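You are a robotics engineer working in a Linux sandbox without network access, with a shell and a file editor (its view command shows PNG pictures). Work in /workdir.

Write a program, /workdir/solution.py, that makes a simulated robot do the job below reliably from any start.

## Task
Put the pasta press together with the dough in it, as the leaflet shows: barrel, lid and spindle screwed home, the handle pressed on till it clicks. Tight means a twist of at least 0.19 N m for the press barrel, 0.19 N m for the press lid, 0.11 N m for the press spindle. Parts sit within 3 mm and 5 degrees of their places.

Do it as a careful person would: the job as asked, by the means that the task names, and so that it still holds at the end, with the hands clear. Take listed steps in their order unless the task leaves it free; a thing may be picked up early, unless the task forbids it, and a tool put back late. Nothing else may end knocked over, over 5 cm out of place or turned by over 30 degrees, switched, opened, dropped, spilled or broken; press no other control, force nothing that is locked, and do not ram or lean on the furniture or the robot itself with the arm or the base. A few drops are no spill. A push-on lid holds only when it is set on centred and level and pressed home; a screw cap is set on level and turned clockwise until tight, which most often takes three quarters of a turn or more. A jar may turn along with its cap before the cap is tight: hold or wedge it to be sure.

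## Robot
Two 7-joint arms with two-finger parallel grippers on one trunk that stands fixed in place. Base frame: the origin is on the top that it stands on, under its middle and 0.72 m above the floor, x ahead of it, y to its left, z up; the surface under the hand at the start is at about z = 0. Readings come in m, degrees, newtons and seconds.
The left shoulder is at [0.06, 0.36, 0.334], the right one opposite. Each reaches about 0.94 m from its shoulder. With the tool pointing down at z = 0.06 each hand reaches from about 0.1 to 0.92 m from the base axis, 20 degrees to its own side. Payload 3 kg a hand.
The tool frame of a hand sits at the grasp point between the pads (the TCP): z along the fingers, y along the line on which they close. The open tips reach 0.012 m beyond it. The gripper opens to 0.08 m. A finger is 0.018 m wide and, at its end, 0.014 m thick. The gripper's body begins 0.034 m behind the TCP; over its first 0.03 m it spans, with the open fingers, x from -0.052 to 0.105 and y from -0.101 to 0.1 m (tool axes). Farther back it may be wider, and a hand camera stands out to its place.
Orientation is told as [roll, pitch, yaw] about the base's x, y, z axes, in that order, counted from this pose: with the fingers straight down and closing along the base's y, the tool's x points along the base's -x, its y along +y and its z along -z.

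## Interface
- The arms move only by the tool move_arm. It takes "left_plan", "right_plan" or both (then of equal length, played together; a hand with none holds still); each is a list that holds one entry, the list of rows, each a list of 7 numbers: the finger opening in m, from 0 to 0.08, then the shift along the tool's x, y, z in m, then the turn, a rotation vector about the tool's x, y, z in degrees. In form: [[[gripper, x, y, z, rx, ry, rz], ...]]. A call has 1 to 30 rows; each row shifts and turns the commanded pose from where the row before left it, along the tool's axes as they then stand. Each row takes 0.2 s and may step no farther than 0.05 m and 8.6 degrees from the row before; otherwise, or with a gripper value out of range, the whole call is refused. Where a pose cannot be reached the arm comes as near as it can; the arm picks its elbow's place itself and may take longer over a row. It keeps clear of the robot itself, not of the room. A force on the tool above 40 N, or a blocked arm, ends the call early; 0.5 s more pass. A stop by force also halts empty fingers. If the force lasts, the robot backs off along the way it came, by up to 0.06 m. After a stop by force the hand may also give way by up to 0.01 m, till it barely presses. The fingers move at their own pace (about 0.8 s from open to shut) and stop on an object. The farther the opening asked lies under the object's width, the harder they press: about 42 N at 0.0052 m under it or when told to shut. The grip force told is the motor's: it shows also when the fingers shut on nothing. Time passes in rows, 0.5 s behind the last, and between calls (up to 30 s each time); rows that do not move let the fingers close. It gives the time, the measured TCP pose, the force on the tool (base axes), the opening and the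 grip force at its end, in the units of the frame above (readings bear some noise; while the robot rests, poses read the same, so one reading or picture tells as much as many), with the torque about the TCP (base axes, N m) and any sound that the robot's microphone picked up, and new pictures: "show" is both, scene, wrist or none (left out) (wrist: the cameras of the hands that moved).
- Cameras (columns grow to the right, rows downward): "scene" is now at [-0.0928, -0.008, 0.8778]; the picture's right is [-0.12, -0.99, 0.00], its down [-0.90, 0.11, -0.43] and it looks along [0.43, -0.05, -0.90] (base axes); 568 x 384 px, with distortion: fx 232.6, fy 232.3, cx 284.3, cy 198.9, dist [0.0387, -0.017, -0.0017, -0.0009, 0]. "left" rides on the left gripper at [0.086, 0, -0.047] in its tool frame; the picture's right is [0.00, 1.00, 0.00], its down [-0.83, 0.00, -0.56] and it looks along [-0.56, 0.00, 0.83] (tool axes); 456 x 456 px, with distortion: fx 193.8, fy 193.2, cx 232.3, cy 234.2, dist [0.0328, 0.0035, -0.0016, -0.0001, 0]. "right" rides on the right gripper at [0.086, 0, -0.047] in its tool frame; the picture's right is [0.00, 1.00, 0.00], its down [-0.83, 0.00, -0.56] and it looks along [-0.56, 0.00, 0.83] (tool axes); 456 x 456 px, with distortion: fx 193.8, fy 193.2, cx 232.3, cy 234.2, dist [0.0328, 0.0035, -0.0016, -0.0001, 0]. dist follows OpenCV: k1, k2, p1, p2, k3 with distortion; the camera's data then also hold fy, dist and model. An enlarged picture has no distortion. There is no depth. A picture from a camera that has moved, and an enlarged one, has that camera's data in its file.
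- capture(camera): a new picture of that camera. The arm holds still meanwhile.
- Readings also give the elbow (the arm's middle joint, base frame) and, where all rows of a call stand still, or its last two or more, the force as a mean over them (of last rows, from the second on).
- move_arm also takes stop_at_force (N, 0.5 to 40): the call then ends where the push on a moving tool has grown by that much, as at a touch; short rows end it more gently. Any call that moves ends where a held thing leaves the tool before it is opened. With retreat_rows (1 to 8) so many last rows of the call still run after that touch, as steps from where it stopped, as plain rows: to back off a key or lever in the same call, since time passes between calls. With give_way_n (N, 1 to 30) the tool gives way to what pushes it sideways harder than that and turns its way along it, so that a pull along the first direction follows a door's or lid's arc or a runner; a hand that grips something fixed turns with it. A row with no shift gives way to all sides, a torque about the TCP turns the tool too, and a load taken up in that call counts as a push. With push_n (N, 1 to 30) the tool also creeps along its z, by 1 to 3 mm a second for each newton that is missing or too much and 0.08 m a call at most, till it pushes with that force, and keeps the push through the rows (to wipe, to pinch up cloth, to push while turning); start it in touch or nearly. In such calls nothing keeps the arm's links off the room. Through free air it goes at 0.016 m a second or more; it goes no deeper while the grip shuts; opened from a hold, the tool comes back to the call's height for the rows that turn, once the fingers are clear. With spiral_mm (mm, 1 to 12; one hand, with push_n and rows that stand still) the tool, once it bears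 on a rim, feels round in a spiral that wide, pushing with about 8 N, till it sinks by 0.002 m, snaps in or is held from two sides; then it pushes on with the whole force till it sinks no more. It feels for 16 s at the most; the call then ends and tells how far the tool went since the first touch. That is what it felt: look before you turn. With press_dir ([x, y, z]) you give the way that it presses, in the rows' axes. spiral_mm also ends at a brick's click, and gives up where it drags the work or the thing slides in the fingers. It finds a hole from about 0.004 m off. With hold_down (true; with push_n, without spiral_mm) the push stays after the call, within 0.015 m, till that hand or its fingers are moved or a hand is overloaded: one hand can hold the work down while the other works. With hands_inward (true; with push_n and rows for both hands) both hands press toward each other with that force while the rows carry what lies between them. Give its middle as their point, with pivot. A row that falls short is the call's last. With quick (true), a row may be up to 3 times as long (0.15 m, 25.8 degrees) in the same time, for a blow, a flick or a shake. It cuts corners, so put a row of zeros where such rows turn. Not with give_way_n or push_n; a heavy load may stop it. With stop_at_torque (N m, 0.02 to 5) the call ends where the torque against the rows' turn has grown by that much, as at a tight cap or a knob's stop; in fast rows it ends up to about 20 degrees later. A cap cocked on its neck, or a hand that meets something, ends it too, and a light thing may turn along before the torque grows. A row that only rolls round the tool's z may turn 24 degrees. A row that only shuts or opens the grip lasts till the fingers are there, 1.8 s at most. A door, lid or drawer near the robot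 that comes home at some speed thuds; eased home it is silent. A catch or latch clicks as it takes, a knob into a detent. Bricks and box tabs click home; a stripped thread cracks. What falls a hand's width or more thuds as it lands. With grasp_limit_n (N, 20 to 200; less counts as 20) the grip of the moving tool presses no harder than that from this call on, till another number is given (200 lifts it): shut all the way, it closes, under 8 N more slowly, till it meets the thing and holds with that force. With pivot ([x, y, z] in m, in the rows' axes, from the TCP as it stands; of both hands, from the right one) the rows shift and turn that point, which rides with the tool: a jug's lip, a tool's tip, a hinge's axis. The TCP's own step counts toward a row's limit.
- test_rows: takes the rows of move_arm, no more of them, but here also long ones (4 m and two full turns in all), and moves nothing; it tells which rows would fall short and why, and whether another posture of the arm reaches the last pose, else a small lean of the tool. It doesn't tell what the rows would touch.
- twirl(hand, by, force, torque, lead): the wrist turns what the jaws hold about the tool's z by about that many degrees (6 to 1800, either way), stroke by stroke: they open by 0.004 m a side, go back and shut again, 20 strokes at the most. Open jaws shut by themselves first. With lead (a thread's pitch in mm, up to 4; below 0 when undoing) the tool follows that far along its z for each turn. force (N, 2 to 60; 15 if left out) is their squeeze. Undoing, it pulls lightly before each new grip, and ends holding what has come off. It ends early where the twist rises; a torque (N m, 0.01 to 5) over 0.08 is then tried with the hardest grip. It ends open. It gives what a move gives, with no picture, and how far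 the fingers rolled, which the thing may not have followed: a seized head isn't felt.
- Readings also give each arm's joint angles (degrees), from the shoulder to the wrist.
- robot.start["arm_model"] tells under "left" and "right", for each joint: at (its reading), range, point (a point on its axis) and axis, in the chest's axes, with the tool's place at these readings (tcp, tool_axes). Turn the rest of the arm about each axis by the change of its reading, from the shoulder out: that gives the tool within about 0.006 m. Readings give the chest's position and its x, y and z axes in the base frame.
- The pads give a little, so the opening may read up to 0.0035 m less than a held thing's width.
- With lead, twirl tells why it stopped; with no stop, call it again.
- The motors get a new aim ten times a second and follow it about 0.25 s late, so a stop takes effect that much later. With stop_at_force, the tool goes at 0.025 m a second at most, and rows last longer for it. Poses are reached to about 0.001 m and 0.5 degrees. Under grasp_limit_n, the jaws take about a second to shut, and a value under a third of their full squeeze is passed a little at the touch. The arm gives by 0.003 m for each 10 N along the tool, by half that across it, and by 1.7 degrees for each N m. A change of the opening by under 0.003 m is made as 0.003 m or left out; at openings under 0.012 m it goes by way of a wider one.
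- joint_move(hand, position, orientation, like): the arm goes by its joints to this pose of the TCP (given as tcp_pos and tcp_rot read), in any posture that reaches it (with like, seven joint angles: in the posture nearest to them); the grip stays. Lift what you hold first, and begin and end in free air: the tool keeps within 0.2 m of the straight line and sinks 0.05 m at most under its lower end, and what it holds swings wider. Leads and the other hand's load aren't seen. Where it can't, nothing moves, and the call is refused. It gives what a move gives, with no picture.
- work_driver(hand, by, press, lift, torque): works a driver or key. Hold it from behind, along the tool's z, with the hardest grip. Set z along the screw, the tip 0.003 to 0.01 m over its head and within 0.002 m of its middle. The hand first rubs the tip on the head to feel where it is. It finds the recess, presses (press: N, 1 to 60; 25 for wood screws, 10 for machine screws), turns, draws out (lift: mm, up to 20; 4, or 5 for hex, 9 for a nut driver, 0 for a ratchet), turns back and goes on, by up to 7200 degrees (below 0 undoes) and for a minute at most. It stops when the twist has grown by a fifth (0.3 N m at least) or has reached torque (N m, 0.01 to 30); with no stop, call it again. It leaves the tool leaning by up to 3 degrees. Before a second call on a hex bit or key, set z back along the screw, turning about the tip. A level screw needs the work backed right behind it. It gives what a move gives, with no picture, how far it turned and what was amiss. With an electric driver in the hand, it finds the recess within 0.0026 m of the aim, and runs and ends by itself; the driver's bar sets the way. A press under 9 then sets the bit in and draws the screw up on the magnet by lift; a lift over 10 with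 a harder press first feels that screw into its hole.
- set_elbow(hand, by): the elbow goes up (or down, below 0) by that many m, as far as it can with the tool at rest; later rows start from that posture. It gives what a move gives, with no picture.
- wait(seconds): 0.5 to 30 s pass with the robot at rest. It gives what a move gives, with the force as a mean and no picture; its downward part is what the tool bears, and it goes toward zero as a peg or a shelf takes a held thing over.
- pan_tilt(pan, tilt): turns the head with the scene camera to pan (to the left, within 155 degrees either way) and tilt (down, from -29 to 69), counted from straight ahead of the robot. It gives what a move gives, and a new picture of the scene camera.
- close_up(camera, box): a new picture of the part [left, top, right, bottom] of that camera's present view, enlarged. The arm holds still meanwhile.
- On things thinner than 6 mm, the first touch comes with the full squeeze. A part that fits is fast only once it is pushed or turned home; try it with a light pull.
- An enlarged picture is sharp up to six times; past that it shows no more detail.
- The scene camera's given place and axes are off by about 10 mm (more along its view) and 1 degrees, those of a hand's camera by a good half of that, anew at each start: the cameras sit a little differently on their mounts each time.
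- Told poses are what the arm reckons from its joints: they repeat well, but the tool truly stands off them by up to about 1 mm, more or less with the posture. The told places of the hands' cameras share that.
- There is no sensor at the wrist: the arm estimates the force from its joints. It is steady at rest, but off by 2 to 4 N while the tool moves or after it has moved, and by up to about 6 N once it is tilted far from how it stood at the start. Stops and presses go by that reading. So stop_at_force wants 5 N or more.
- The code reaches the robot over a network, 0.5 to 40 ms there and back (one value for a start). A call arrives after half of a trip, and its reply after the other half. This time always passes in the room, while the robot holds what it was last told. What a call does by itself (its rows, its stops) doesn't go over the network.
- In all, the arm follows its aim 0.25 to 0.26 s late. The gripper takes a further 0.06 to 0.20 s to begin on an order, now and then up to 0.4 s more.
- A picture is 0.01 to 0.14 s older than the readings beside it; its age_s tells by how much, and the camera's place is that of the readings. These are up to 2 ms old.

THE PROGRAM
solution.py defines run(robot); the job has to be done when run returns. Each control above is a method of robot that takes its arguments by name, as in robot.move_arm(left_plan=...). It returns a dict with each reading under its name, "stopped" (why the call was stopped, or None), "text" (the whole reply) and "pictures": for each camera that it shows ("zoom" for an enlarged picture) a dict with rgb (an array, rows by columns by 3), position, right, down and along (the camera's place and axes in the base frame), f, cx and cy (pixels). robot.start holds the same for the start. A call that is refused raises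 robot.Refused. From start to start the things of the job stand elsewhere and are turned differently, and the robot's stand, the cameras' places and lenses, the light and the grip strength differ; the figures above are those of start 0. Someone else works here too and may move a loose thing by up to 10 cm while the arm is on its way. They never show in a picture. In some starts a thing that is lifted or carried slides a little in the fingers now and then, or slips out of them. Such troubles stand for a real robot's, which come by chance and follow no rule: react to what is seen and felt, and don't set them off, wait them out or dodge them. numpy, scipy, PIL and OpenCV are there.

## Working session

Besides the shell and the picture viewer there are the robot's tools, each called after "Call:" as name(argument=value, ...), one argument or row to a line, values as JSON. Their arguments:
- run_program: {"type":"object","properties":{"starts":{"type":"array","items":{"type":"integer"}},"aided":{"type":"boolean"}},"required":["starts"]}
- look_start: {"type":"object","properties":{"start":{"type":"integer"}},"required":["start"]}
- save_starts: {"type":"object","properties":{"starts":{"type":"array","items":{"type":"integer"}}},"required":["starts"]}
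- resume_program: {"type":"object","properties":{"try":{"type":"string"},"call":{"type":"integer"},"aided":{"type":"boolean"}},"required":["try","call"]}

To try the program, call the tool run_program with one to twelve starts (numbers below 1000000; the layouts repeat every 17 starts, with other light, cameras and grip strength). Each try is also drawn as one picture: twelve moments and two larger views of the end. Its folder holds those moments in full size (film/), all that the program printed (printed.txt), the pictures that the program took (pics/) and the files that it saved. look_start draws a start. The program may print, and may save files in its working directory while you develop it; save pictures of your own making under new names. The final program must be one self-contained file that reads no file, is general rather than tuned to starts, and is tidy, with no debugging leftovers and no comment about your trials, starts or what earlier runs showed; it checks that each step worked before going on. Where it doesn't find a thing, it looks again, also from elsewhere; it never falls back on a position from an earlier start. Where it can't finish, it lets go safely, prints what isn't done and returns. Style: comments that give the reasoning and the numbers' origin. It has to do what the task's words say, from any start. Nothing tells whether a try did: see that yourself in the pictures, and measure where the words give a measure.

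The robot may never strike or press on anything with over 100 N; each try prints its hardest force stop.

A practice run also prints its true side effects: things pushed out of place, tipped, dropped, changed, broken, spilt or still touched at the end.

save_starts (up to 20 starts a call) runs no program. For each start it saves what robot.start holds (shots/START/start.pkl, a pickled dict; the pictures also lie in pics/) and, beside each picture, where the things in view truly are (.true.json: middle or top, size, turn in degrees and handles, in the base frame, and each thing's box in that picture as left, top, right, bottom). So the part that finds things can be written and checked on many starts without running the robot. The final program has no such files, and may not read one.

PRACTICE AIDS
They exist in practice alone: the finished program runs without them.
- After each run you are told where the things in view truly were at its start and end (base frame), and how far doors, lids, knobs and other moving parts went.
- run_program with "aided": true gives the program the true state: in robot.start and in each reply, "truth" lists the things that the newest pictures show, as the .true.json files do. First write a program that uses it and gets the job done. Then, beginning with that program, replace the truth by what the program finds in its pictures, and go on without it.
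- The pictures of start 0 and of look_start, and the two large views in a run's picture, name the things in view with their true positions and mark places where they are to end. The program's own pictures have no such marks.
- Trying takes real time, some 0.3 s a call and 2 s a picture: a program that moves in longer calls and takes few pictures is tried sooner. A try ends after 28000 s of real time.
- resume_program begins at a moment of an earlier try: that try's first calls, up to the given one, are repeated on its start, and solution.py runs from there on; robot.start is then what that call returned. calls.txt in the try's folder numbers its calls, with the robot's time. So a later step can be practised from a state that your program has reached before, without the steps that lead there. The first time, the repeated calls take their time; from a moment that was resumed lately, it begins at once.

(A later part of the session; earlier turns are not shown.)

```bash
cd /workdir/dev; cat src/84_looking.py src/74_finding.py
```

```text
# -------------------------------------------------------------------- looking

# From 0.48 m up a hand camera sees 0.65 m of the table's depth past its fingers. The first four
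# vantages cover what the arms reach; the others see behind things and farther out.
VANTAGE_HEIGHT = 0.48
VANTAGES = [(0.32, 0.2), (0.32, -0.2), (0.32, 0.6), (0.32, -0.6)]
MORE_VANTAGES = [(0.5, 0.0), (0.2, 0.0), (0.5, 0.4), (0.5, -0.4), (0.2, 0.75), (0.2, -0.75)]
STEREO = 0.055 * np.array([X, Y, -X, -Y, 0 * X])
# Worths: a thing in plain view has 0.55 to 0.8, a chance likeness under 0.45, mostly far under.
SURE, LIKELY, FAINT = 0.55, 0.36, 0.25
HOLE_SHOWS = 0.48  # the handle's hole has about 0.7, a plain face up to 0.3
ON_AXIS = freedom_of([(X, 3 * MM), (Y, 3 * MM), (Z, 0.7 * MM)], [(Z, 8)])


def corners(part, at):
    return apply(at, part.cloud[::5])


class Looker:
    def __init__(self, mover):
        self.mover, self.scene = mover, mover.scene
        self.eyes = {arm: Eye(arm) for arm in mover.arms}
        self.misled = []  # (part, spot) where a close look did not find what was expected

    def calibrate(self, arm):
        """With the hand above all that may be on the table; where the fingers do not stand out
        against what lies below them, again from a little aside."""
        start = shifted(arm.tool, max(CEILING + 0.07 - arm.tool[2, 3], 0) * Z)
        for aside in 0.06 * np.array([0 * X, -X, X, Y, -Y]):
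            arm.settle(shifted(start, aside), 5 * MM)
            if self.eyes[arm].calibrate():
                return
        raise Trouble(f"the {arm.side} camera cannot make out its fingers")

    def survey(self, wanted, near=None):
        """Look down on the table until the wanted things are found: from all usual vantages, or,
        given a spot, from the nearest first. After troubles, the vantages are varied."""
        vantages = VANTAGES + MORE_VANTAGES
        if near is not None:
            vantages.sort(key=lambda v: np.hypot(*(v - near[:2])) + 0.25 * (v in MORE_VANTAGES))
        worths, vary = {}, min(self.mover.restless / 8, 0.07)
        for part in wanted:
            self.scene.loose.pop(part, None)
        for count, vantage in enumerate(vantages, 1):
            self.look_down(vantage, self.mover.chance.uniform(-vary, vary, 2), wanted, worths)
            enough = SURE if count < len(VANTAGES) else LIKELY + 0.05
            if (near is not None or count >= len(VANTAGES)) and all(
                    worths.get(p, 0) > enough for p in wanted if p is not BOARD):
                break

    def look_down(self, vantage, aside, wanted, worths):
        mover, scene = self.mover, self.scene
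        arm = mover.arms[vantage[1] < 0]
        eye = self.eyes[arm]
        yaws = np.array([0, 20, -20, 180, 45, -45, 90, -90])
        # Leaning the hand back by 20 degrees puts the clear part of the picture straight down.
        tools = pose([*(vantage + aside), VANTAGE_HEIGHT], turn(Z, yaws) @ TOOL_DOWN @ turn(Y, 20)) @ pose(-eye.mount[:3, 3])
        moves = mover.moves(mover.space(arm), [pose(STEREO) @ tool for tool in tools], WIDE,
                            0.5 * np.abs(np.sin(np.radians(yaws))))
        if not moves:
            return
        stroke, views = mover.begin(arm, moves).stroke, []
        if arm.asked < WIDE and not arm.held:
            arm.jaws(WIDE)
        for tool in stroke:
            arm.settle(tool, 5 * MM, 0.025)
            views.append(eye.snap())
        if eye.cast is None:
            eye.cast = colour_cast(views[-1])
            for view in views:
                view.cast = eye.cast
        for part in wanted:
            self.pick_out(eye, views, part, vantage, worths)
        robot = np.vstack([robot_balls(a.side, a.joints) for a in mover.arms] + [FIXED_BALLS])
        scene.add_relief(vantage, views, robot)

    def pick_out(self, eye, views, part, vantage, worths):
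        """Try a part's likely places in enlarged pictures, and note the best."""
        scene = self.scene
        if worths.get(part, 0) > 0.68:
            return
        others = scene.shapes(part)
        fits = search(views, part, vantage, 0.36, others)
        if STAND in scene.loose and part in SEATS and np.hypot(*(scene.loose[STAND][:2, 3] - vantage)) < 0.4:
            for floor in {0.1, *(h + p.shape.bounds[1, 2] for p, h in scene.fitted.items() if p in (BARREL, LID))}:
                fits += search(views, part, scene.loose[STAND][:2, 3], 0.07 if floor == 0.1 else 0.02, others, floor)
        tried = []
        for value, at in sorted(fits, key=lambda f: -f[0]):
            spot = apply(at, part.shape.middle)
            if value < FAINT or len(tried) == 6 or worths.get(part, 0) > value + 0.25:
                break
            if any(np.linalg.norm(spot - s) < 0.025 for s in tried) or scene.crowded(part, at, scene.things(part)):
                continue
            tried.append(spot)
            value, at = self.study(eye, part, at, views)
            value -= 0.12 * sum(p is part and np.linalg.norm(spot - s) < 0.015 for p, s in self.misled)
            if value > worths.get(part, LIKELY):
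                worths[part], scene.loose[part] = value, at

    def study(self, eye, part, at, wide=()):
        """A close-up of a loose thing that is known roughly; every way of resting is tried anew."""
        view, others = eye.close_up(corners(part, at), 0.02), self.scene.shapes(part)
        floor = max(apply(at, part.cloud)[:, 2].min() - 0.005, 0)
        value, at = matched([view], part, [at], 0.012, others)
        fit = max([(value + 0.01, at)] + search([view], part, apply(at, part.shape.middle), 0.015, others, floor),
                  key=lambda f: f[0])
        value, at = grounded([*wide, view], part, fit, others)
        if part in (STAND, HOLDER, BOARD):  # these stand level, and it is the place of their tops that counts
            at = pose(apply(at, part.shape.bounds[1] * Z) * [1, 1, 0], aligning(at[:3, 2], Z) @ at[:3, :3])
        return value, at

    def locate(self, arm, part, again=False):
        """Where a loose thing is, seen from near by."""
        eye, at, others = self.eyes[arm], self.scene.loose[part], self.scene.shapes(part)
        if again:
            view = eye.close_up(corners(part, at), 0.008)
            value, at = grounded([view], part, matched([view], part, [at], 0.004, others), others)
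        else:
            value, at = self.study(eye, part, at)
        if value < FAINT:
            spot = apply(self.scene.loose[part], part.shape.middle)
            self.misled.append((part, spot))
            raise Lost(part, spot, f"the {part.name} is not where it was")
        if part is HANDLE:
            at = facing(at, self.scene.hole)
        self.scene.loose[part] = at
        return at

    def in_hand(self, arm):
        """Measure how the part sits in the fingers. Between the pads it can only slide and swivel."""
        part, hold = arm.held
        tool = arm.tool
        at, (x, y, z) = tool @ inverse(hold.grasp), tool[:3, :3].T
        view = self.eyes[arm].close_up(corners(part, at), 0.012)
        view.own = view.own[:1]
        freedom = freedom_of([(x, 2 * MM), (z, 2 * MM), (y, 0.3 * MM)], [(y, 3), (x, 0.7), (z, 0.7)])
        model = squeezed(round(arm.opening, 4)) if part is DOUGH else part
        fits = [matched([view], model, [at], 0.003, self.scene.shapes(), freedom)]
        if part is SPINDLE and angle_between(view.eye - apply(at, 0.082 * Z), at[:3, 2]) < 32:
            fits.append(by_square(view, at, y, freedom))
        if max(value for value, _ in fits) < SURE:
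            swivels = [tool @ pose(rotation=turn(Y, a)) @ inverse(hold.grasp) for a in range(-60, 61, 6)]
            value, found = matched([view], model, swivels, 0.012, self.scene.shapes(), freedom, 4)
            fits.append((value - 0.05, found))
        # The grip tells that it is there, so a faint fit will do; without even that, the hold counts as unchanged.
        found = max([*fits, (FAINT / 2, at)], key=lambda fit: fit[0])[1]
        arm.held = Held(part, hold._replace(grasp=inverse(found) @ tool))

    def aim(self, arm, seat, base, again):
        """The base's pose as this arm's camera sees it; that takes out the arm's own error, too.
        Looking again from nearer, the guide may be hidden or edge-on; then it stays as it is."""
        scene, guide, eye = self.scene, seat.guide, self.eyes[arm]
        owner = OWNER.get(guide, guide)
        lift = pose(scene.fitted.get(owner, 0) * Z)
        at, others = pose(base[:3, 3] * [1, 1, 0], base[:3, :3]) @ lift, scene.shapes(owner, DIE)
        whole = eye.view(eye.lens)
        edges = apply(at, guide.shape.edges(apply(inverse(at), whole.eye), 2 * MM)[0])
        if again and (in_sight(whole, edges, others).mean() < 0.45 or not steep(whole.eye - base[:3, 3] - seat.mouth * Z)):
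            return base
        view = eye.close_up(edges, 0.01 if again else 0.016)
        starts = [at @ pose(rotation=turn(Z, a)) for a in (range(0, 90, 6) if guide is SQUARE else [0])]
        fit = matched([view], guide, starts, 0.005, others, ON_AXIS, 4)
        if fit[0] < SURE and not again:  # screwing can walk the stand by a centimetre
            aside = pose(0.009 * turn(Z, np.arange(0, 360, 60)) @ X)
            fit = max([fit] + [matched([view], guide, a @ starts, 0.006, others, ON_AXIS) for a in aside], key=lambda f: f[0])
        if fit[0] > (LIKELY if again else FAINT):
            return fit[1] @ inverse(lift)
        if again:
            return base
        raise Lost(HOLDER if guide is HOLDER else STAND, base[:3, 3], f"the {guide.name} is not where it was")

    def overlook(self, tools):
        """Bring a hand to the best of the poses, by preference the one that is out already."""
        mover = self.mover
        arm, moves = mover.either(lambda arm: mover.moves(mover.space(arm), np.array(tools)[:, None], WIDE))
        mover.begin(arm, moves)
        arm.jaws(WIDE)  # the camera looks between the fingers
        return arm

    def in_press(self, part, arm=None):
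        """Look at the part on the press's axis, from where the arm is if one is named. Gives the
        part's pose, or None unless it sits there straight."""
        scene, seat = self.scene, SEATS[part]
        if not arm:
            top = scene.on_axis(max(seat.rest + part.shape.bounds[1, 2], seat.mouth))
            # The dough lies deep in the barrel, so the camera has to be nearly over it.
            lean = TOOL_DOWN @ turn(Y, 22 * (part is DOUGH))
            tools = backed(top @ pose(rotation=turn(Z, np.arange(0, 360, 30)) @ lean), 0.07)
            arm = self.mover.active
            if not any(distance < 0.04 and angle < 18 for distance, angle in (gap(t, arm.tool) for t in tools)):
                arm = self.overlook(tools)
        starts = [scene.on_axis(height) for height in {seat.rest, seat.home}]
        view = self.eyes[arm].close_up(corners(part, starts[0]), 0.012)
        if part is HANDLE:
            starts = [starts[0] @ pose(rotation=turn(Z, a)) for a in range(0, 180, 5)]
        freedom = freedom_of([(X, 2 * MM), (Y, 2 * MM), (Z, 3 * MM)], [(X, 2), (Y, 2), (Z, 5)])
        value, at = matched([view], part, starts, 0.004, scene.shapes(part), freedom)
        aside = np.hypot(*(at[:2, 3] - scene.loose[STAND][:2, 3]))
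        sits = (value > FAINT and aside < seat.doubt + MM and angle_between(at[:3, 2], Z) < 5
                and seat.home - seat.doubt < at[2, 3] < seat.rest + seat.doubt)
        return at if sits else None

    def find_hole(self):
        """The handle's outline hardly tells on which of its four faces it lies, so it is looked at
        from both sides. A face that shows the hole settles it, and a plain one is ruled out. Among
        those out of sight the outline decides, with a slight leaning to the one underneath."""
        scene = self.scene
        at = scene.loose[HANDLE]
        ways = -rolls(at)[:, :3, 2]
        signs, outlines = np.full(4, np.nan), -0.02 * ways[:, 2]
        for side in (1, -1):
            spot, toward = apply(at, HANDLE.shape.middle), side * unit(np.cross(Z, at[:3, 0]))
            headings = np.degrees(np.arctan2(toward[1], toward[0])) + np.array([0, 20, -20])
            # Between the open fingers, the camera sees a thing 0.12 m ahead and as far below.
            tools = [pose(spot, turn(Z, heading)) @ pose((-0.12, 0, 0.12) * np.array(far), TOOL_DOWN @ turn(Y, lean))
                     @ pose(-self.eyes[self.mover.active].mount[:3, 3])
                     for heading in headings for far in (1, 1.6) for lean in (0, -20)]
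            with contextlib.suppress(Trouble):
                eye = self.eyes[self.overlook(tools)]
                at = max([(LIKELY, at), self.study(eye, HANDLE, at)], key=lambda fit: fit[0])[1]
                view = eye.close_up(corners(HANDLE, at), 0.01)
                fits = [matched([view], HANDLE, [facing(at, way)], 0.006, scene.shapes(HANDLE)) for way in ways]
                at = max(fits, key=lambda fit: fit[0])[1]
                outlines += [value / 2 for value, _ in fits]
                signs = np.fmax(signs, [hole_sign(view, facing(at, way)) for way in ways])
        scene.hole = ways[np.argmax(np.nan_to_num(signs - HOLE_SHOWS) + outlines)]
        scene.loose[HANDLE] = facing(scene.loose[HANDLE], scene.hole)
# ------------------------------------------------------------ finding a part

CELL = 3 * MM  # of the view from above in which parts are looked for
LOOSE = freedom_of([(X, 8 * MM), (Y, 8 * MM), (Z, 6 * MM)], [(X, 4), (Y, 4), (Z, 10)])
ON_TABLE = freedom_of([(X, 4 * MM), (Y, 4 * MM), (Z, 0.4 * MM)], [(X, 0.5), (Y, 0.5), (Z, 5)])


def likeness(view, part, at, others=()):
    """How far a part at this pose fills its outline with its own colours, less how far they
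    spill over it."""
    corners = view.project(apply(at, grid(*part.shape.bounds.T)))
    low, high = np.clip([corners.min(0) - 8, corners.max(0) + 8], 0, view.size - 1)
    step = max(np.sqrt(np.prod(high - low) / 2500), 1)
    pixels = grid(*[np.arange(a, b + step, step) for a, b in zip(low, high)])
    pixels = pixels.reshape(-1, len(np.arange(low[1], high[1] + step, step)), 2)
    rays = view.rays(pixels.reshape(-1, 2))
    distance = np.linalg.norm(apply(at, part.shape.middle) - view.eye)
    behind = apply(inverse(at), view.eye + (distance + part.shape.reach) * rays)
    free = in_sight(view, view.eye + distance * rays, others).reshape(pixels.shape[:2])
    colour, *minor = sorted(part.coats, key=lambda c: c == "steel")
    covers = {c: shape.hides(behind, apply(inverse(at), view.eye)).reshape(free.shape) for c, shape in part.coats.items()}
    body = np.any(list(covers.values()), 0)
    halo = ndimage.binary_dilation(body, iterations=4) & ~ndimage.binary_dilation(body, iterations=2) & free
    if (body & free).sum() < 0.25 * body.sum() + 5 or not halo.any():
        return 0.0
    painted = np.max([covers[c] * sampled(view.paint(c), pixels) for c in covers], 0)
    fills = [painted[cover & free].mean() for cover in covers.values() if (cover & free).any()]
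    return float(min(fills) - 0.7 * sampled(view.paint(colour), pixels[halo]).mean())


def guesses(view, part, rest, yaws, centre, radius, floor):
    """Likely poses of a part in one way of resting: each colour's picture is laid onto the level
    of the solids that bear it, and compared with their plan view. Gives lists of like poses."""
    half = int(part.shape.reach / CELL) + 5
    cells = np.arange(-int(radius / CELL) - half, int(radius / CELL) + half + 1) * CELL
    ground = grid(centre[0] + cells, centre[1] + cells, [floor])
    scores = np.zeros((len(yaws), len(cells), len(cells)), np.float32)
    for colour, shape in part.coats.items():
        cloud = apply(rest, shape.cloud(CELL))
        level = ground + np.percentile(cloud[:, 2], 70) * Z
        above = np.where(in_sight(view, level), sampled(view.paint(colour), view.project(level)), 0.1)
        above = above.reshape(scores.shape[1:]).astype(np.float32)
        for score, yaw in zip(scores, yaws):
            plan = np.zeros((2 * half + 1,) * 2, np.uint8)
            plan[tuple((cloud @ turn(Z, yaw).T / CELL + half + 0.5).astype(int).T[:2])] = 1
            plan = cv2.morphologyEx(plan, cv2.MORPH_CLOSE, np.ones((2, 2)), anchor=(0, 0))
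            halo = cv2.dilate(plan, np.ones((9, 9))) - cv2.dilate(plan, np.ones((5, 5)))
            fill, spill = (cv2.filter2D(above, -1, k / k.sum()) for k in (plan, halo))
            # The root makes a little spill count, as at the ends of a rim that only looks like a rod.
            score += (fill - (colour != "steel") * 0.6 * np.sqrt(np.maximum(spill, 0))) / len(part.coats)
    best = np.pad(scores.max(0)[half:-half, half:-half], half)
    peaks = np.flatnonzero((best == ndimage.maximum_filter(best, 15)) & (best > 0.2))
    found = []
    for peak in peaks[np.argsort(-best.flat[peaks])][:6]:
        row, column = np.unravel_index(peak, best.shape)
        window = scores[:, max(row - 5, 0):row + 6, max(column - 5, 0):column + 6]
        poses = []
        for i in np.flatnonzero(window.max((1, 2)) > best.flat[peak] - 0.1):
            a, b = np.unravel_index(window[i].argmax(), window.shape[1:])
            spot = ground[(max(row - 5, 0) + a) * len(cells) + max(column - 5, 0) + b]
            poses.append(pose(spot, turn(Z, yaws[i])) @ rest)
        found.append((best.flat[peak], poses))
    return found


def ribbing(view, at):
    """How much of the light's change along the spindle's shank has the thread's pitch of 4 mm."""
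    along = np.arange(6, 64, 0.5) * MM
    toward = unit(apply(inverse(at), view.eye) * [1, 1, 0])
    lines = np.array([0.0055 * turn(Z, a) @ toward for a in range(-45, 46, 15)])[:, None] + along[:, None] * Z
    light = view.colours(view.project(apply(at, lines.reshape(-1, 3))))[:, 1].reshape(len(lines), -1)
    light -= ndimage.uniform_filter1d(light, 24)
    waves = np.exp(2j * np.pi * along[:, None] / (np.linspace(3.8, 4.2, 9) * MM))
    return float((np.abs(light @ waves) ** 2).sum(0).max() * 2 / len(along) / ((light ** 2).sum() + 9 * light.size))


def by_ridges(view, at, freedom, others):
    """The plain rod's fit can end a ridge short or long, which puts it 4 % off in distance. So the
    ridged shape is tried nearer and farther, with its head in the same place in the picture."""
    ray = apply(at, 0.076 * Z) - view.eye
    starts = pose(np.vstack([np.zeros(2), grid(np.linspace(-0.06, 0.06, 25), np.linspace(-MM, MM, 5))]) @ [ray, at[:3, 2]]) @ at
    apart = []
    for start in starts[np.argsort(-outline_scores(view, RIDGED, starts, 0.4 * MM, others, 300))]:
        if len(apart) < 3 and all(np.linalg.norm((start - other)[:3, 3]) > 2 * MM for other in apart):
            apart.append(start)
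    return max((refine([view], RIDGED, start, freedom, 0.8 * MM, others) for start in apart), key=lambda fit: fit[1])


def by_square(view, at, hinge, freedom):
    """Seen from its head's end, the spindle shows little but the square, whose edges then have to
    tell how it has swivelled about the hinge. Of fits that are as good, the one nearest to what was known wins."""
    head, fits = apply(at, 0.082 * Z), []
    for swivel in range(-16, 17, 4):
        spins = pose(head, turn(hinge, swivel)) @ pose(-head) @ at @ pose(rotation=turn(Z, np.arange(0, 90, 6)))
        start = max(spins, key=lambda spin: outline_scores(view, SQUARE.shape, spin[None], 0.6 * MM)[0])
        found, share = refine([view], SQUARED, start, np.vstack([freedom, freedom_of(turns=[(start[:3, 2], 5)])]), 1.5 * MM)
        fits.append((share - 0.005 * angle_between(found[:3, 2], at[:3, 2]),
                     pose(found[:3, 3], aligning(at[:3, 2], found[:3, 2]) @ at[:3, :3])))
    return max(fits, key=lambda fit: fit[0])


def rolls(at):
    """The handle in the same place, with each of its four faces down in turn."""
    return at @ pose(HANDLE.shape.middle, turn(X, np.arange(0, 360, 90))) @ pose(-HANDLE.shape.middle)


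def facing(at, way):
    """The handle in the same place, rolled so that its hole faces that way."""
    return max(rolls(at), key=lambda roll: -roll[:3, 2] @ way)


def hole_sign(view, at):
    """How plainly the face that would bear the handle's hole shows one; NaN where it is turned away."""
    if unit(view.eye - at[:3, 3]) @ -at[:3, 2] < 0.4:
        return np.nan
    aside = np.arange(-2, 2.1, 0.5) * MM
    return float(outline_scores(view, HOLE, at @ pose(grid(aside, aside, [0])), 0.4 * MM).max())


def worth(view, part, at, share, others):
    """How well a pose accounts for a picture; about 0.5 and more for the true one. Edges count by
    their length, less the fifth that chance bears out, so that a way of resting does not win
    by having few of them to show."""
    middle = apply(at, part.shape.middle)
    usual = pose(middle, part.rests[0][0][:3, :3]) @ pose(-part.shape.middle)
    length, usual = ((0.4 + 0.6 * part.shape.edges(apply(inverse(p), view.eye), 2 * MM)[2]).sum() for p in (at, usual))
    value = ((share - 0.2) * min(length / usual, 1.2) + likeness(view, part, at, others)) / 2
    if part is SPINDLE and view.pixel_size(middle) < 1.2 * MM and at[2, 2] < 0.7:
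        value += 0.5 * min(ribbing(view, at), 0.4) - 0.1
    lowest = apply(at, part.cloud)[:, 2].min()
    return value - 15 * max(-lowest - 3 * MM, 0)  # nothing sinks into the table


def matched(views, part, poses, radius, others=(), freedom=LOOSE, keep=2):
    """The best fit that starts from one of the poses, as (worth, pose). Each is tried up to
    radius aside, along the first two rows of freedom."""
    view = views[-1]
    slack = max(radius / 7, view.pixel_size(apply(poses[0], part.shape.middle)))
    aside = np.arange(-int(radius / slack), int(radius / slack) + 1) * slack
    aside = pose(np.vstack([np.zeros(2), grid(aside, aside)]) @ unit(freedom[:2, :3]))
    tried = [(outline_scores(view, part.shape, aside @ at, slack, others), at) for at in poses]
    tried.sort(key=lambda t: -t[0].max())
    fits = [refine(views, part.shape, aside[s.argmax()] @ at, freedom, 3 * slack, others) for s, at in tried[:keep]]
    value, at = max(((worth(view, part, at, share, others), at) for at, share in fits), key=lambda f: f[0])
    if part is SPINDLE and value > 0.12 and view.pixel_size(at[:3, 3]) < 0.35 * MM:
        at, share = by_ridges(view, at, freedom, others)
        value = max(value, share - 0.1)
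    return value, at


def search(views, part, centre, radius, others=(), floor=0.0):
    """Every likely place of a part round a spot, as (worth, pose), the best first."""
    likely = [g for rest, yaws in part.rests for g in guesses(views[-1], part, rest, yaws, centre, radius, floor)]
    likely = [poses for score, poses in likely if score > max(s for s, _ in likely) - 0.3]
    return sorted((matched(views, part, poses, 0.01, others) for poses in likely), key=lambda f: -f[0])


def grounded(views, part, fit, others=()):
    """One picture tells a thing's distance poorly. Where it all but rests on the table, it is
    fitted again as doing so, unless the picture speaks against that."""
    value, at = fit
    middle, eye = apply(at, part.shape.middle), views[-1].eye
    rest = max((rest for rest, _ in part.rests), key=lambda rest: rest[2, :3] @ at[2, :3] if part is HANDLE
               else -abs(np.arccos(rest[2, 2]) - np.arccos(np.clip(at[2, 2], -1, 1))))
    # The part's own direction that points up at rest; a round part may have rolled.
    up = rest[2, :3] if part is HANDLE else np.r_[np.hypot(*rest[2, :2]) * unit(at[2, :2]), rest[2, 2]]
    height = apply(rest, part.shape.middle)[2]
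    # How the handle has rolled shows only on its small block, so that is not trusted.
    slant = abs(90 - angle_between(at[:3, 0], Z)) if part is HANDLE else angle_between(up, at[2, :3])
    if slant > 6 or abs(middle[2] - height) > 0.03 * np.linalg.norm(eye - middle):
        return fit
    spot = middle + (eye - middle) * (height - middle[2]) / (eye - middle)[2]
    level = pose(spot, aligning(at[:3, :3] @ up, Z) @ at[:3, :3]) @ pose(-part.shape.middle)
    again = matched(views, part, [level], 2 * MM, others, ON_TABLE)
    return again if again[0] > value - 0.06 else fit
```

```bash
cd /workdir; ls; ls tries | tail -30; d=$(ls -d tries/047*5108*); echo $d; ls $d | head -20; cat $d/printed.txt | tail -30
```

```text
dev
pics
runs
shots
solution.py
start0

dev
pics
runs
shots
solution.py
start0ls: cannot access 'tries': No such file or directory
ls: cannot access 'tries/047*5108*': No such file or directory
cat: /printed.txt: No such file or directory
```

```bash
cd /workdir/dev; cat lg; cat seg; cat sm; cat dbg.py
```

```text
#!/bin/bash
# usage: lg run start [pattern] [max]
f=$(ls -d /workdir/runs/$(printf %03d $1)_start$2)/log.txt
grep -E "${3:->>>|FIRST|NEXT|REFUSED}" $f | sed -E "s/ +/ /g; s/ c[0-9]+\]/]/; s/'//g; s/np.float64//g; s/; s line.*//; s/stopped in row [0-9]+ \((left|right) hand\)://; s/; the commanded pose.*//; s/0000000[0-9]*//g" | cut -c1-${W:-190} | head -${4:-40}
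#!/bin/bash
# usage: seg run start t0 t1 [max]  -- log lines between robot times
f=$(ls -d /workdir/runs/$(printf %03d $1)_start$2)/log.txt
awk -v a=$3 -v b=$4 '{t=substr($1,2)+0} t>=a&&t<=b' $f | grep -v vantage | sed -E "s/ +/ /g; s/ c[0-9]+\]/]/; s/'//g; s/np.float64//g; s/; s line.*//; s/stopped in row [0-9]+ \((left|right) hand\)://; s/; the commanded pose.*//; s/0000000[0-9]*//g; s/move_arm //; s/stop_at_force/saf/; s/joint_move was refused: //" | cut -c1-${W:-200} | head -${5:-30}
#!/bin/bash
# one-run summary: troubles, screw turns, negatives, end
for d in $(ls -d /workdir/runs/$(printf %03d $1)_start* | sort -t t -k3 -n); do
echo "== ${d##*_} $(grep -E 'SCREWED' $d/log.txt | awk '{printf "%s:%.1f ",$4,$5}') $(grep -c 'NEG RESULT.*True' $d/log.txt)neg $(grep END $d/log.txt | cut -c1-90) $(grep -o 'hardest at [0-9]* N' $d/log.txt | tail -1)"
grep '>>>' $d/log.txt | grep -v 'The press is' | sed -E 's/ c[0-9]+\] >>>/]/' | cut -c1-130 | head -${2:-5}
done


# ---- development logging
import pickle,time,os
_D=dict(truth={},n=0,link=None,t0=time.process_time())
_N={'pasta press stand':STAND,'bronze pasta die':DIE,'pasta dough':DOUGH,'press piston':PISTON,'press barrel':BARREL,'press lid':LID,'press spindle':SPINDLE,'press handle':HANDLE,'spindle holder':HOLDER,'dough board':BOARD}
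np.set_printoptions(precision=4,suppress=True,linewidth=220)
_log=[];_print=print
def _say(*a):
    if not _log: _log.append(open('log.txt','w'))
    _print(f"[{_D['link'].reading['t']:.0f} c{time.process_time()-_D['t0']:.0f}]",*a,flush=True,file=_log[0])
def print(*a):
    _say('>>>',*a);_D['np']=_D.get('np',0)+1
    if _D['np']>9: _print('too many troubles');raise SystemExit
    if str(a[0]).startswith(('Not done','Stopped','The press')): _print(*a)
def _call(self,control,**k):
    _D['link']=self
    if time.time()-_D.setdefault('w0',time.time())>4200: _print('dev time limit');raise SystemExit
    try: r=_call0(self,control,**k)
    except Refusal as e: _say('REFUSED',control,np.round(k.get('like',[])),str(e)[:200]);raise
    for t in r.get('truth') or []:
        if t['name'] in _N: _D['truth'][_N[t['name']]]=t
    if 'left_tcp_pos' in r:
        extra=' | '.join(l for l in r['text'].split('\n') if l and not l.startswith(('left_','right_','chest','head pan','t:','truth')))
        if r['stopped'] or 'heard' in extra or control=='twirl' or 'spiral_mm' in k:
            s=k.get('hand') or ('left' if 'left_plan' in k else 'right')
            _say('   ',control,{a:b for a,b in k.items() if 'plan' not in a and a not in('like','position','orientation')},'z',r[s+'_tcp_pos'][2],'F',r[s+'_ft_force'],'Tz',r[s+'_wrist_torque'][2],'w',r[s+'_gripper_width'],('grip %.1f '%r[s+'_gripper_force'])+' | '.join(x for x in extra.split(' | ') if 'joints allow' not in x).replace('the commanded pose now lies on the row','').replace('the force on the tool changed by as much as was asked','touch')[:200])
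    return r
_call0=Link.call;Link.call=_call
def _err(part,at):
    part=DOUGH if part.name=='dough' else part
    t=_D['truth'].get(OWNER.get(part,part))
    if t is None: return ''
    m=apply(at,OWNER.get(part,part).shape.middle)
    return f"err {((m-t['centre'])*1000).round(1)} true {t['tilt']}/{t['yaw']:.0f}"
_last=[]
def _matched(views,part,poses,radius,others=(),freedom=LOOSE,keep=2):
    r=_matched0(views,part,poses,radius,others,freedom,keep);_last.append((views[-1],part,r,others,poses,freedom));del _last[:-40];return r
_matched0=matched;matched=_matched
def _pic(tag,*more):
    v0=_last[-1][0];view,part,(w,at),others,poses,freedom=max([l for l in _last if l[0] is v0][-2:] if tag in('locate',) else [l for l in _last if l[0] is v0],key=lambda l:l[2][0])
    _D['n']+=1;name=f"d{_D['n']:03d}_{tag}_{part.name.split()[-1]}"
    im=view.rgb.copy();p,px,n,wt=edges_in(view,part.shape,at,5*view.pixel_size(apply(at,part.shape.middle)),others)
    for u,k in zip(px,wt): cv2.circle(im,(int(round(u[0])),int(round(u[1]))),1,(255,0,0) if k==1 else (0,255,255),-1)
    cv2.imwrite(name+'.jpg',im[...,::-1])
    nm={id(p.shape):p.name for p in [*_N.values(),*OWNER]}
    pickle.dump(dict(rgb=view.rgb,f=view.f,centre=view.centre,camera=view.camera,cast=view.cast,tool=view.own[0][1],opening=2*view.own[0][0].solids[1].frame[1,3],part=part.name,at=at,poses=poses,freedom=freedom,others=[(nm[id(s)],a) for s,a in others],truth={k.name:v for k,v in _D['truth'].items()}),open(name+'.pkl','wb'))
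    _say(' ',name,f'w {w:.2f} at {at[:3,3]} tilt {angle_between(at[:3,2],Z):.1f} yaw {np.degrees(np.arctan2(at[1,0],at[0,0])):.0f}',_err(part,at),*more)
def _wrap(cls,name,after=None,before=None):
    f=getattr(cls,name)
    def g(self,*a,**k):
        if before: before(self,*a,**k)
        r=None
        try:
            r=f(self,*a,**k);return r
        finally:
            if after:
                try: after(self,r,*a,**k)
                except Exception as e: print('dbg',name,repr(e))
    setattr(cls,name,g)
def _hold(h):
    if h is None: return "DRAG"
    g=h.grasp;return f"hold p{(g[:3,3]*1000).round(1)} tilt {angle_between(g[:3,2],-Z)*np.sign(g[2,0]):.1f} w{h.width*1000:.0f}"
for _n in ('locate','aim','in_press'): _wrap(Looker,_n,(lambda n:lambda s,r,*a,**k:_last and _pic(n))(_n),lambda *a,**k:_last.clear())
_wrap(Looker,'in_hand',lambda s,r,arm,*a:_pic('hand',_hold(arm.held.hold),'open',arm.opening,'grip',arm.read('gripper_force')))
_wrap(Looker,'look_down',lambda s,r,v,aside,wanted,w:(_say('vantage',v,{p.name:round(float(x),2) for p,x in w.items()}),_D.update(w=w)))
_wrap(Looker,'survey',lambda s,r,wanted,*a:[_say('   ',p.name,apply(at,p.shape.middle),f'tilt {angle_between(at[:3,2],Z):.0f}',_err(p,at)) for p,at in s.scene.loose.items() if p in wanted])
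def _route(tag):
    def g(s,r,*a):
        _say(tag,s.part.name,f'merit {r.merit:.2f}',*((r.arm.side,_hold(r.hold),'q',r.moves[0].joints.round(),'seat',r.seat and r.seat.mouth,r.base[:2,3] if r.seat else '','HANDOVER '+_hold(r.taker.hold) if r.taker else '') if r.moves else ()))
        if not r.moves: pickle.dump(dict(loose={p.name:a for p,a in s.scene.loose.items()},fitted={p.name:a for p,a in s.scene.fitted.items()},rough=s.scene.rough),open('scene_fail.pkl','wb'))
    return g
_wrap(Router,'first',_route('FIRST'));_wrap(Router,'next',_route('NEXT'))
_wrap(Handler,'lower',lambda s,r,arm,goal,*a,**k:_say('  lowered',((arm.tool-goal)[:3,3]*1000).round(1),'F',arm.force))
def _scene(s,name): pickle.dump(dict(loose={p.name:a for p,a in s.scene.loose.items()},fitted={p.name:a for p,a in s.scene.fitted.items()},rough=s.scene.rough,joints=[a.joints for a in s.mover.arms]),open(name+'.pkl','wb'))
_wrap(Looker,'survey',lambda s,r,wanted,*a:len(wanted)>1 and _scene(s,'scene'))
_hs0=hole_sign
def hole_sign(view,at):
    r=_hs0(view,at)
    if r==r:
        if _D.get('hv') is not view: _D['hv']=view;_pic('hole')
        _say('    hole sign',(-at[:3,2]).round(1),round(r,2))
    return r
_wrap(Handler,'screw',lambda s,r,p:_say('SCREWED',p.name,r))
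_wrap(Handler,'grip',lambda s,r,arm,part,hold:_say('  grip',part.name,'asked',round(arm.asked,4),'open',arm.opening,'N',arm.squeeze))
_wrap(Job,'leave',lambda s,r:_say('END',[p.name for p in s.to_do]))
```

```bash
cd /workdir/dev; ls ../runs/047_start5108 | grep -v '^d[0-9]' | head -20; cat ../runs/047_start5108/printed.txt | tail -20; W=230 ./lg 47 5108 'twirl|SCREWED|>>>|square|stop_at_force.: (16|22|28|34|33)|lowered' 90 | tail -52
```

```text
calls.txt
film
film.png
log.txt
pics
printed.txt
scene.pkl
solution.py
Not done: handle
[166] lowered [-0.4 0.3 0.6] F [-0.1 0.6 -0.5]
[238] lowered [ 0.2 -0.2 0.2] F [ 1. -0.7 1.1]
[329] twirl {hand: right, by: 1800, force: 25, lead: 2, torque: 0.37} z 0.1822 F [1.0, -0.2, 1.7] Tz 0.01 w 0.071 grip 0.0 fingers rolled: 1066.0 | strokes: 8 | stopped: the twist at the wrist rose to the torque asked for
[332] SCREWED barrel 2.9611111111111112
[371] lowered [-0.5 0.3 1.1] F [0.3 0.6 1.7]
[415] lowered [-0.2 -0. -0.1] F [0.1 0.1 2.8]
[468] lowered [ 0. 0.1 -0.1] F [ 0.6 -1.5 -4.2]
[540] twirl {hand: left, by: 1800, force: 25, lead: 2, torque: 0.37} z 0.1985 F [0.6, -1.0, -3.0] Tz 0.03 w 0.0692 grip 0.1 fingers rolled: 990.0 | strokes: 7
[565] twirl {hand: left, by: 1800, force: 25, lead: 2, torque: 0.37} z 0.1979 F [0.7, -0.1, -2.4] Tz 0.09 w 0.0688 grip 0.1 fingers rolled: 89.0 | strokes: 3 | stopped: the twist at the wrist rose to the torque asked for
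[568] SCREWED lid 2.9972222222222222
[632] lowered [ 0.3 -0.4 -0.4] F [-0.5 -1. -1.8]
[669] >>> spindle: the spindle has slipped out of the fingers
[773] lowered [-0.3 -0.3 0.1] F [ 0.9 -1.4 1.1]
[804] >>> spindle: the spindle has slid in the fingers
[822] lowered [-0.8 0.1 -0.1] F [-0.1 -1. 0.2]
[861] lowered [ 0. -0.3 -0.3] F [ 2.4 -1.4 -0.6]
[927] twirl {hand: left, by: 1800, force: 25, lead: 4, torque: 0.29} z 0.2744 F [-0.2, 1.4, -1.9] Tz 0.01 w 0.04 grip 0.1 fingers rolled: 1110.0 | strokes: 7
[972] twirl {hand: left, by: 1800, force: 25, lead: 4, torque: 0.29} z 0.2696 F [0.5, -0.2, -3.1] Tz 0.04 w 0.04 grip 0.0 fingers rolled: 364.0 | strokes: 5 | stopped: the twist at the wrist rose to the torque asked for
[974] SCREWED spindle 4.094444444444445
[999] >>> handle: the handle has slipped out of the fingers
[1068] >>> handle: the handle has slipped out of the fingers
[1179] >>> handle: the handle has slipped out of the fingers
[1331] d106_aim_square w 0.33 at [ 0.3596 -0.0844 0.1922] tilt 0.0 yaw 65 
[1337] d108_aim_square w 0.54 at [ 0.3603 -0.0843 0.1933] tilt 0.0 yaw 63 
[1346] lowered [-0. -0.6 0.1] F [-0.9 0.4 -1.8]
[1350] move_arm {stop_at_force: 16} z 0.2901 F [-1.7, 0.9, -0.8] Tz 0.01 w 0.0218 grip 30.7  touch
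[1353] move_arm {stop_at_force: 22} z 0.29 F [-1.5, -0.1, 0.0] Tz -0.17 w 0.0218 grip 30.5  touch
[1356] move_arm {stop_at_force: 28} z 0.2901 F [-2.1, -0.5, -0.2] Tz -0.13 w 0.0218 grip 30.5  touch
[1360] >>> handle: it does not click
[1363] d111_aim_square w 0.34 at [ 0.3598 -0.0843 0.1921] tilt 0.0 yaw 64 
[1368] d113_aim_square w 0.54 at [ 0.3597 -0.0845 0.1934] tilt 0.0 yaw 61 
[1375] lowered [ 0.4 -0.4 0.4] F [-1. 0. 0.4]
[1380] move_arm {stop_at_force: 16} z 0.2902 F [-2.4, 1.4, 0.3] Tz 0.15 w 0.0218 grip 31.3  touch
[1383] move_arm {stop_at_force: 22} z 0.2901 F [-2.6, 1.3, 0.2] Tz -0.11 w 0.0218 grip 31.1  touch
[1386] move_arm {stop_at_force: 28} z 0.2901 F [-1.6, 0.6, 0.8] Tz 0.02 w 0.0218 grip 30.8  touch
[1390] >>> handle: it does not click
[1397] d116_aim_square w 0.39 at [ 0.3601 -0.0848 0.1923] tilt 0.0 yaw 56 
[1401] d118_aim_square w 0.44 at [ 0.3602 -0.0847 0.1929] tilt 0.0 yaw 61 
[1412] lowered [-0.3 0.3 0.2] F [-0.7 -0.4 -0.8]
[1416] move_arm {stop_at_force: 16} z 0.29 F [0.0, 0.4, -2.7] Tz 0.06 w 0.0218 grip 31.6  touch
[1419] move_arm {stop_at_force: 22} z 0.29 F [0.3, 0.4, 0.9] Tz 0.0 w 0.0218 grip 31.4  touch
[1423] move_arm {stop_at_force: 28} z 0.29 F [0.7, 0.9, 1.4] Tz 0.03 w 0.0218 grip 31.6  touch
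[1426] >>> handle: it does not click
[1445] lowered [ 0.3 -0.1 0.9] F [ 0.6 0.3 -0.7]
[1475] d126_aim_square w 0.56 at [ 0.3598 -0.0843 0.1927] tilt 0.0 yaw 62 
[1488] lowered [ 0.5 -0.4 -0.2] F [-0.3 0. 0.9]
[1504] lowered [-0.5 -0.8 -0.4] F [-1. 0.3 -0.9]
[1517] >>> Not done: handle
```

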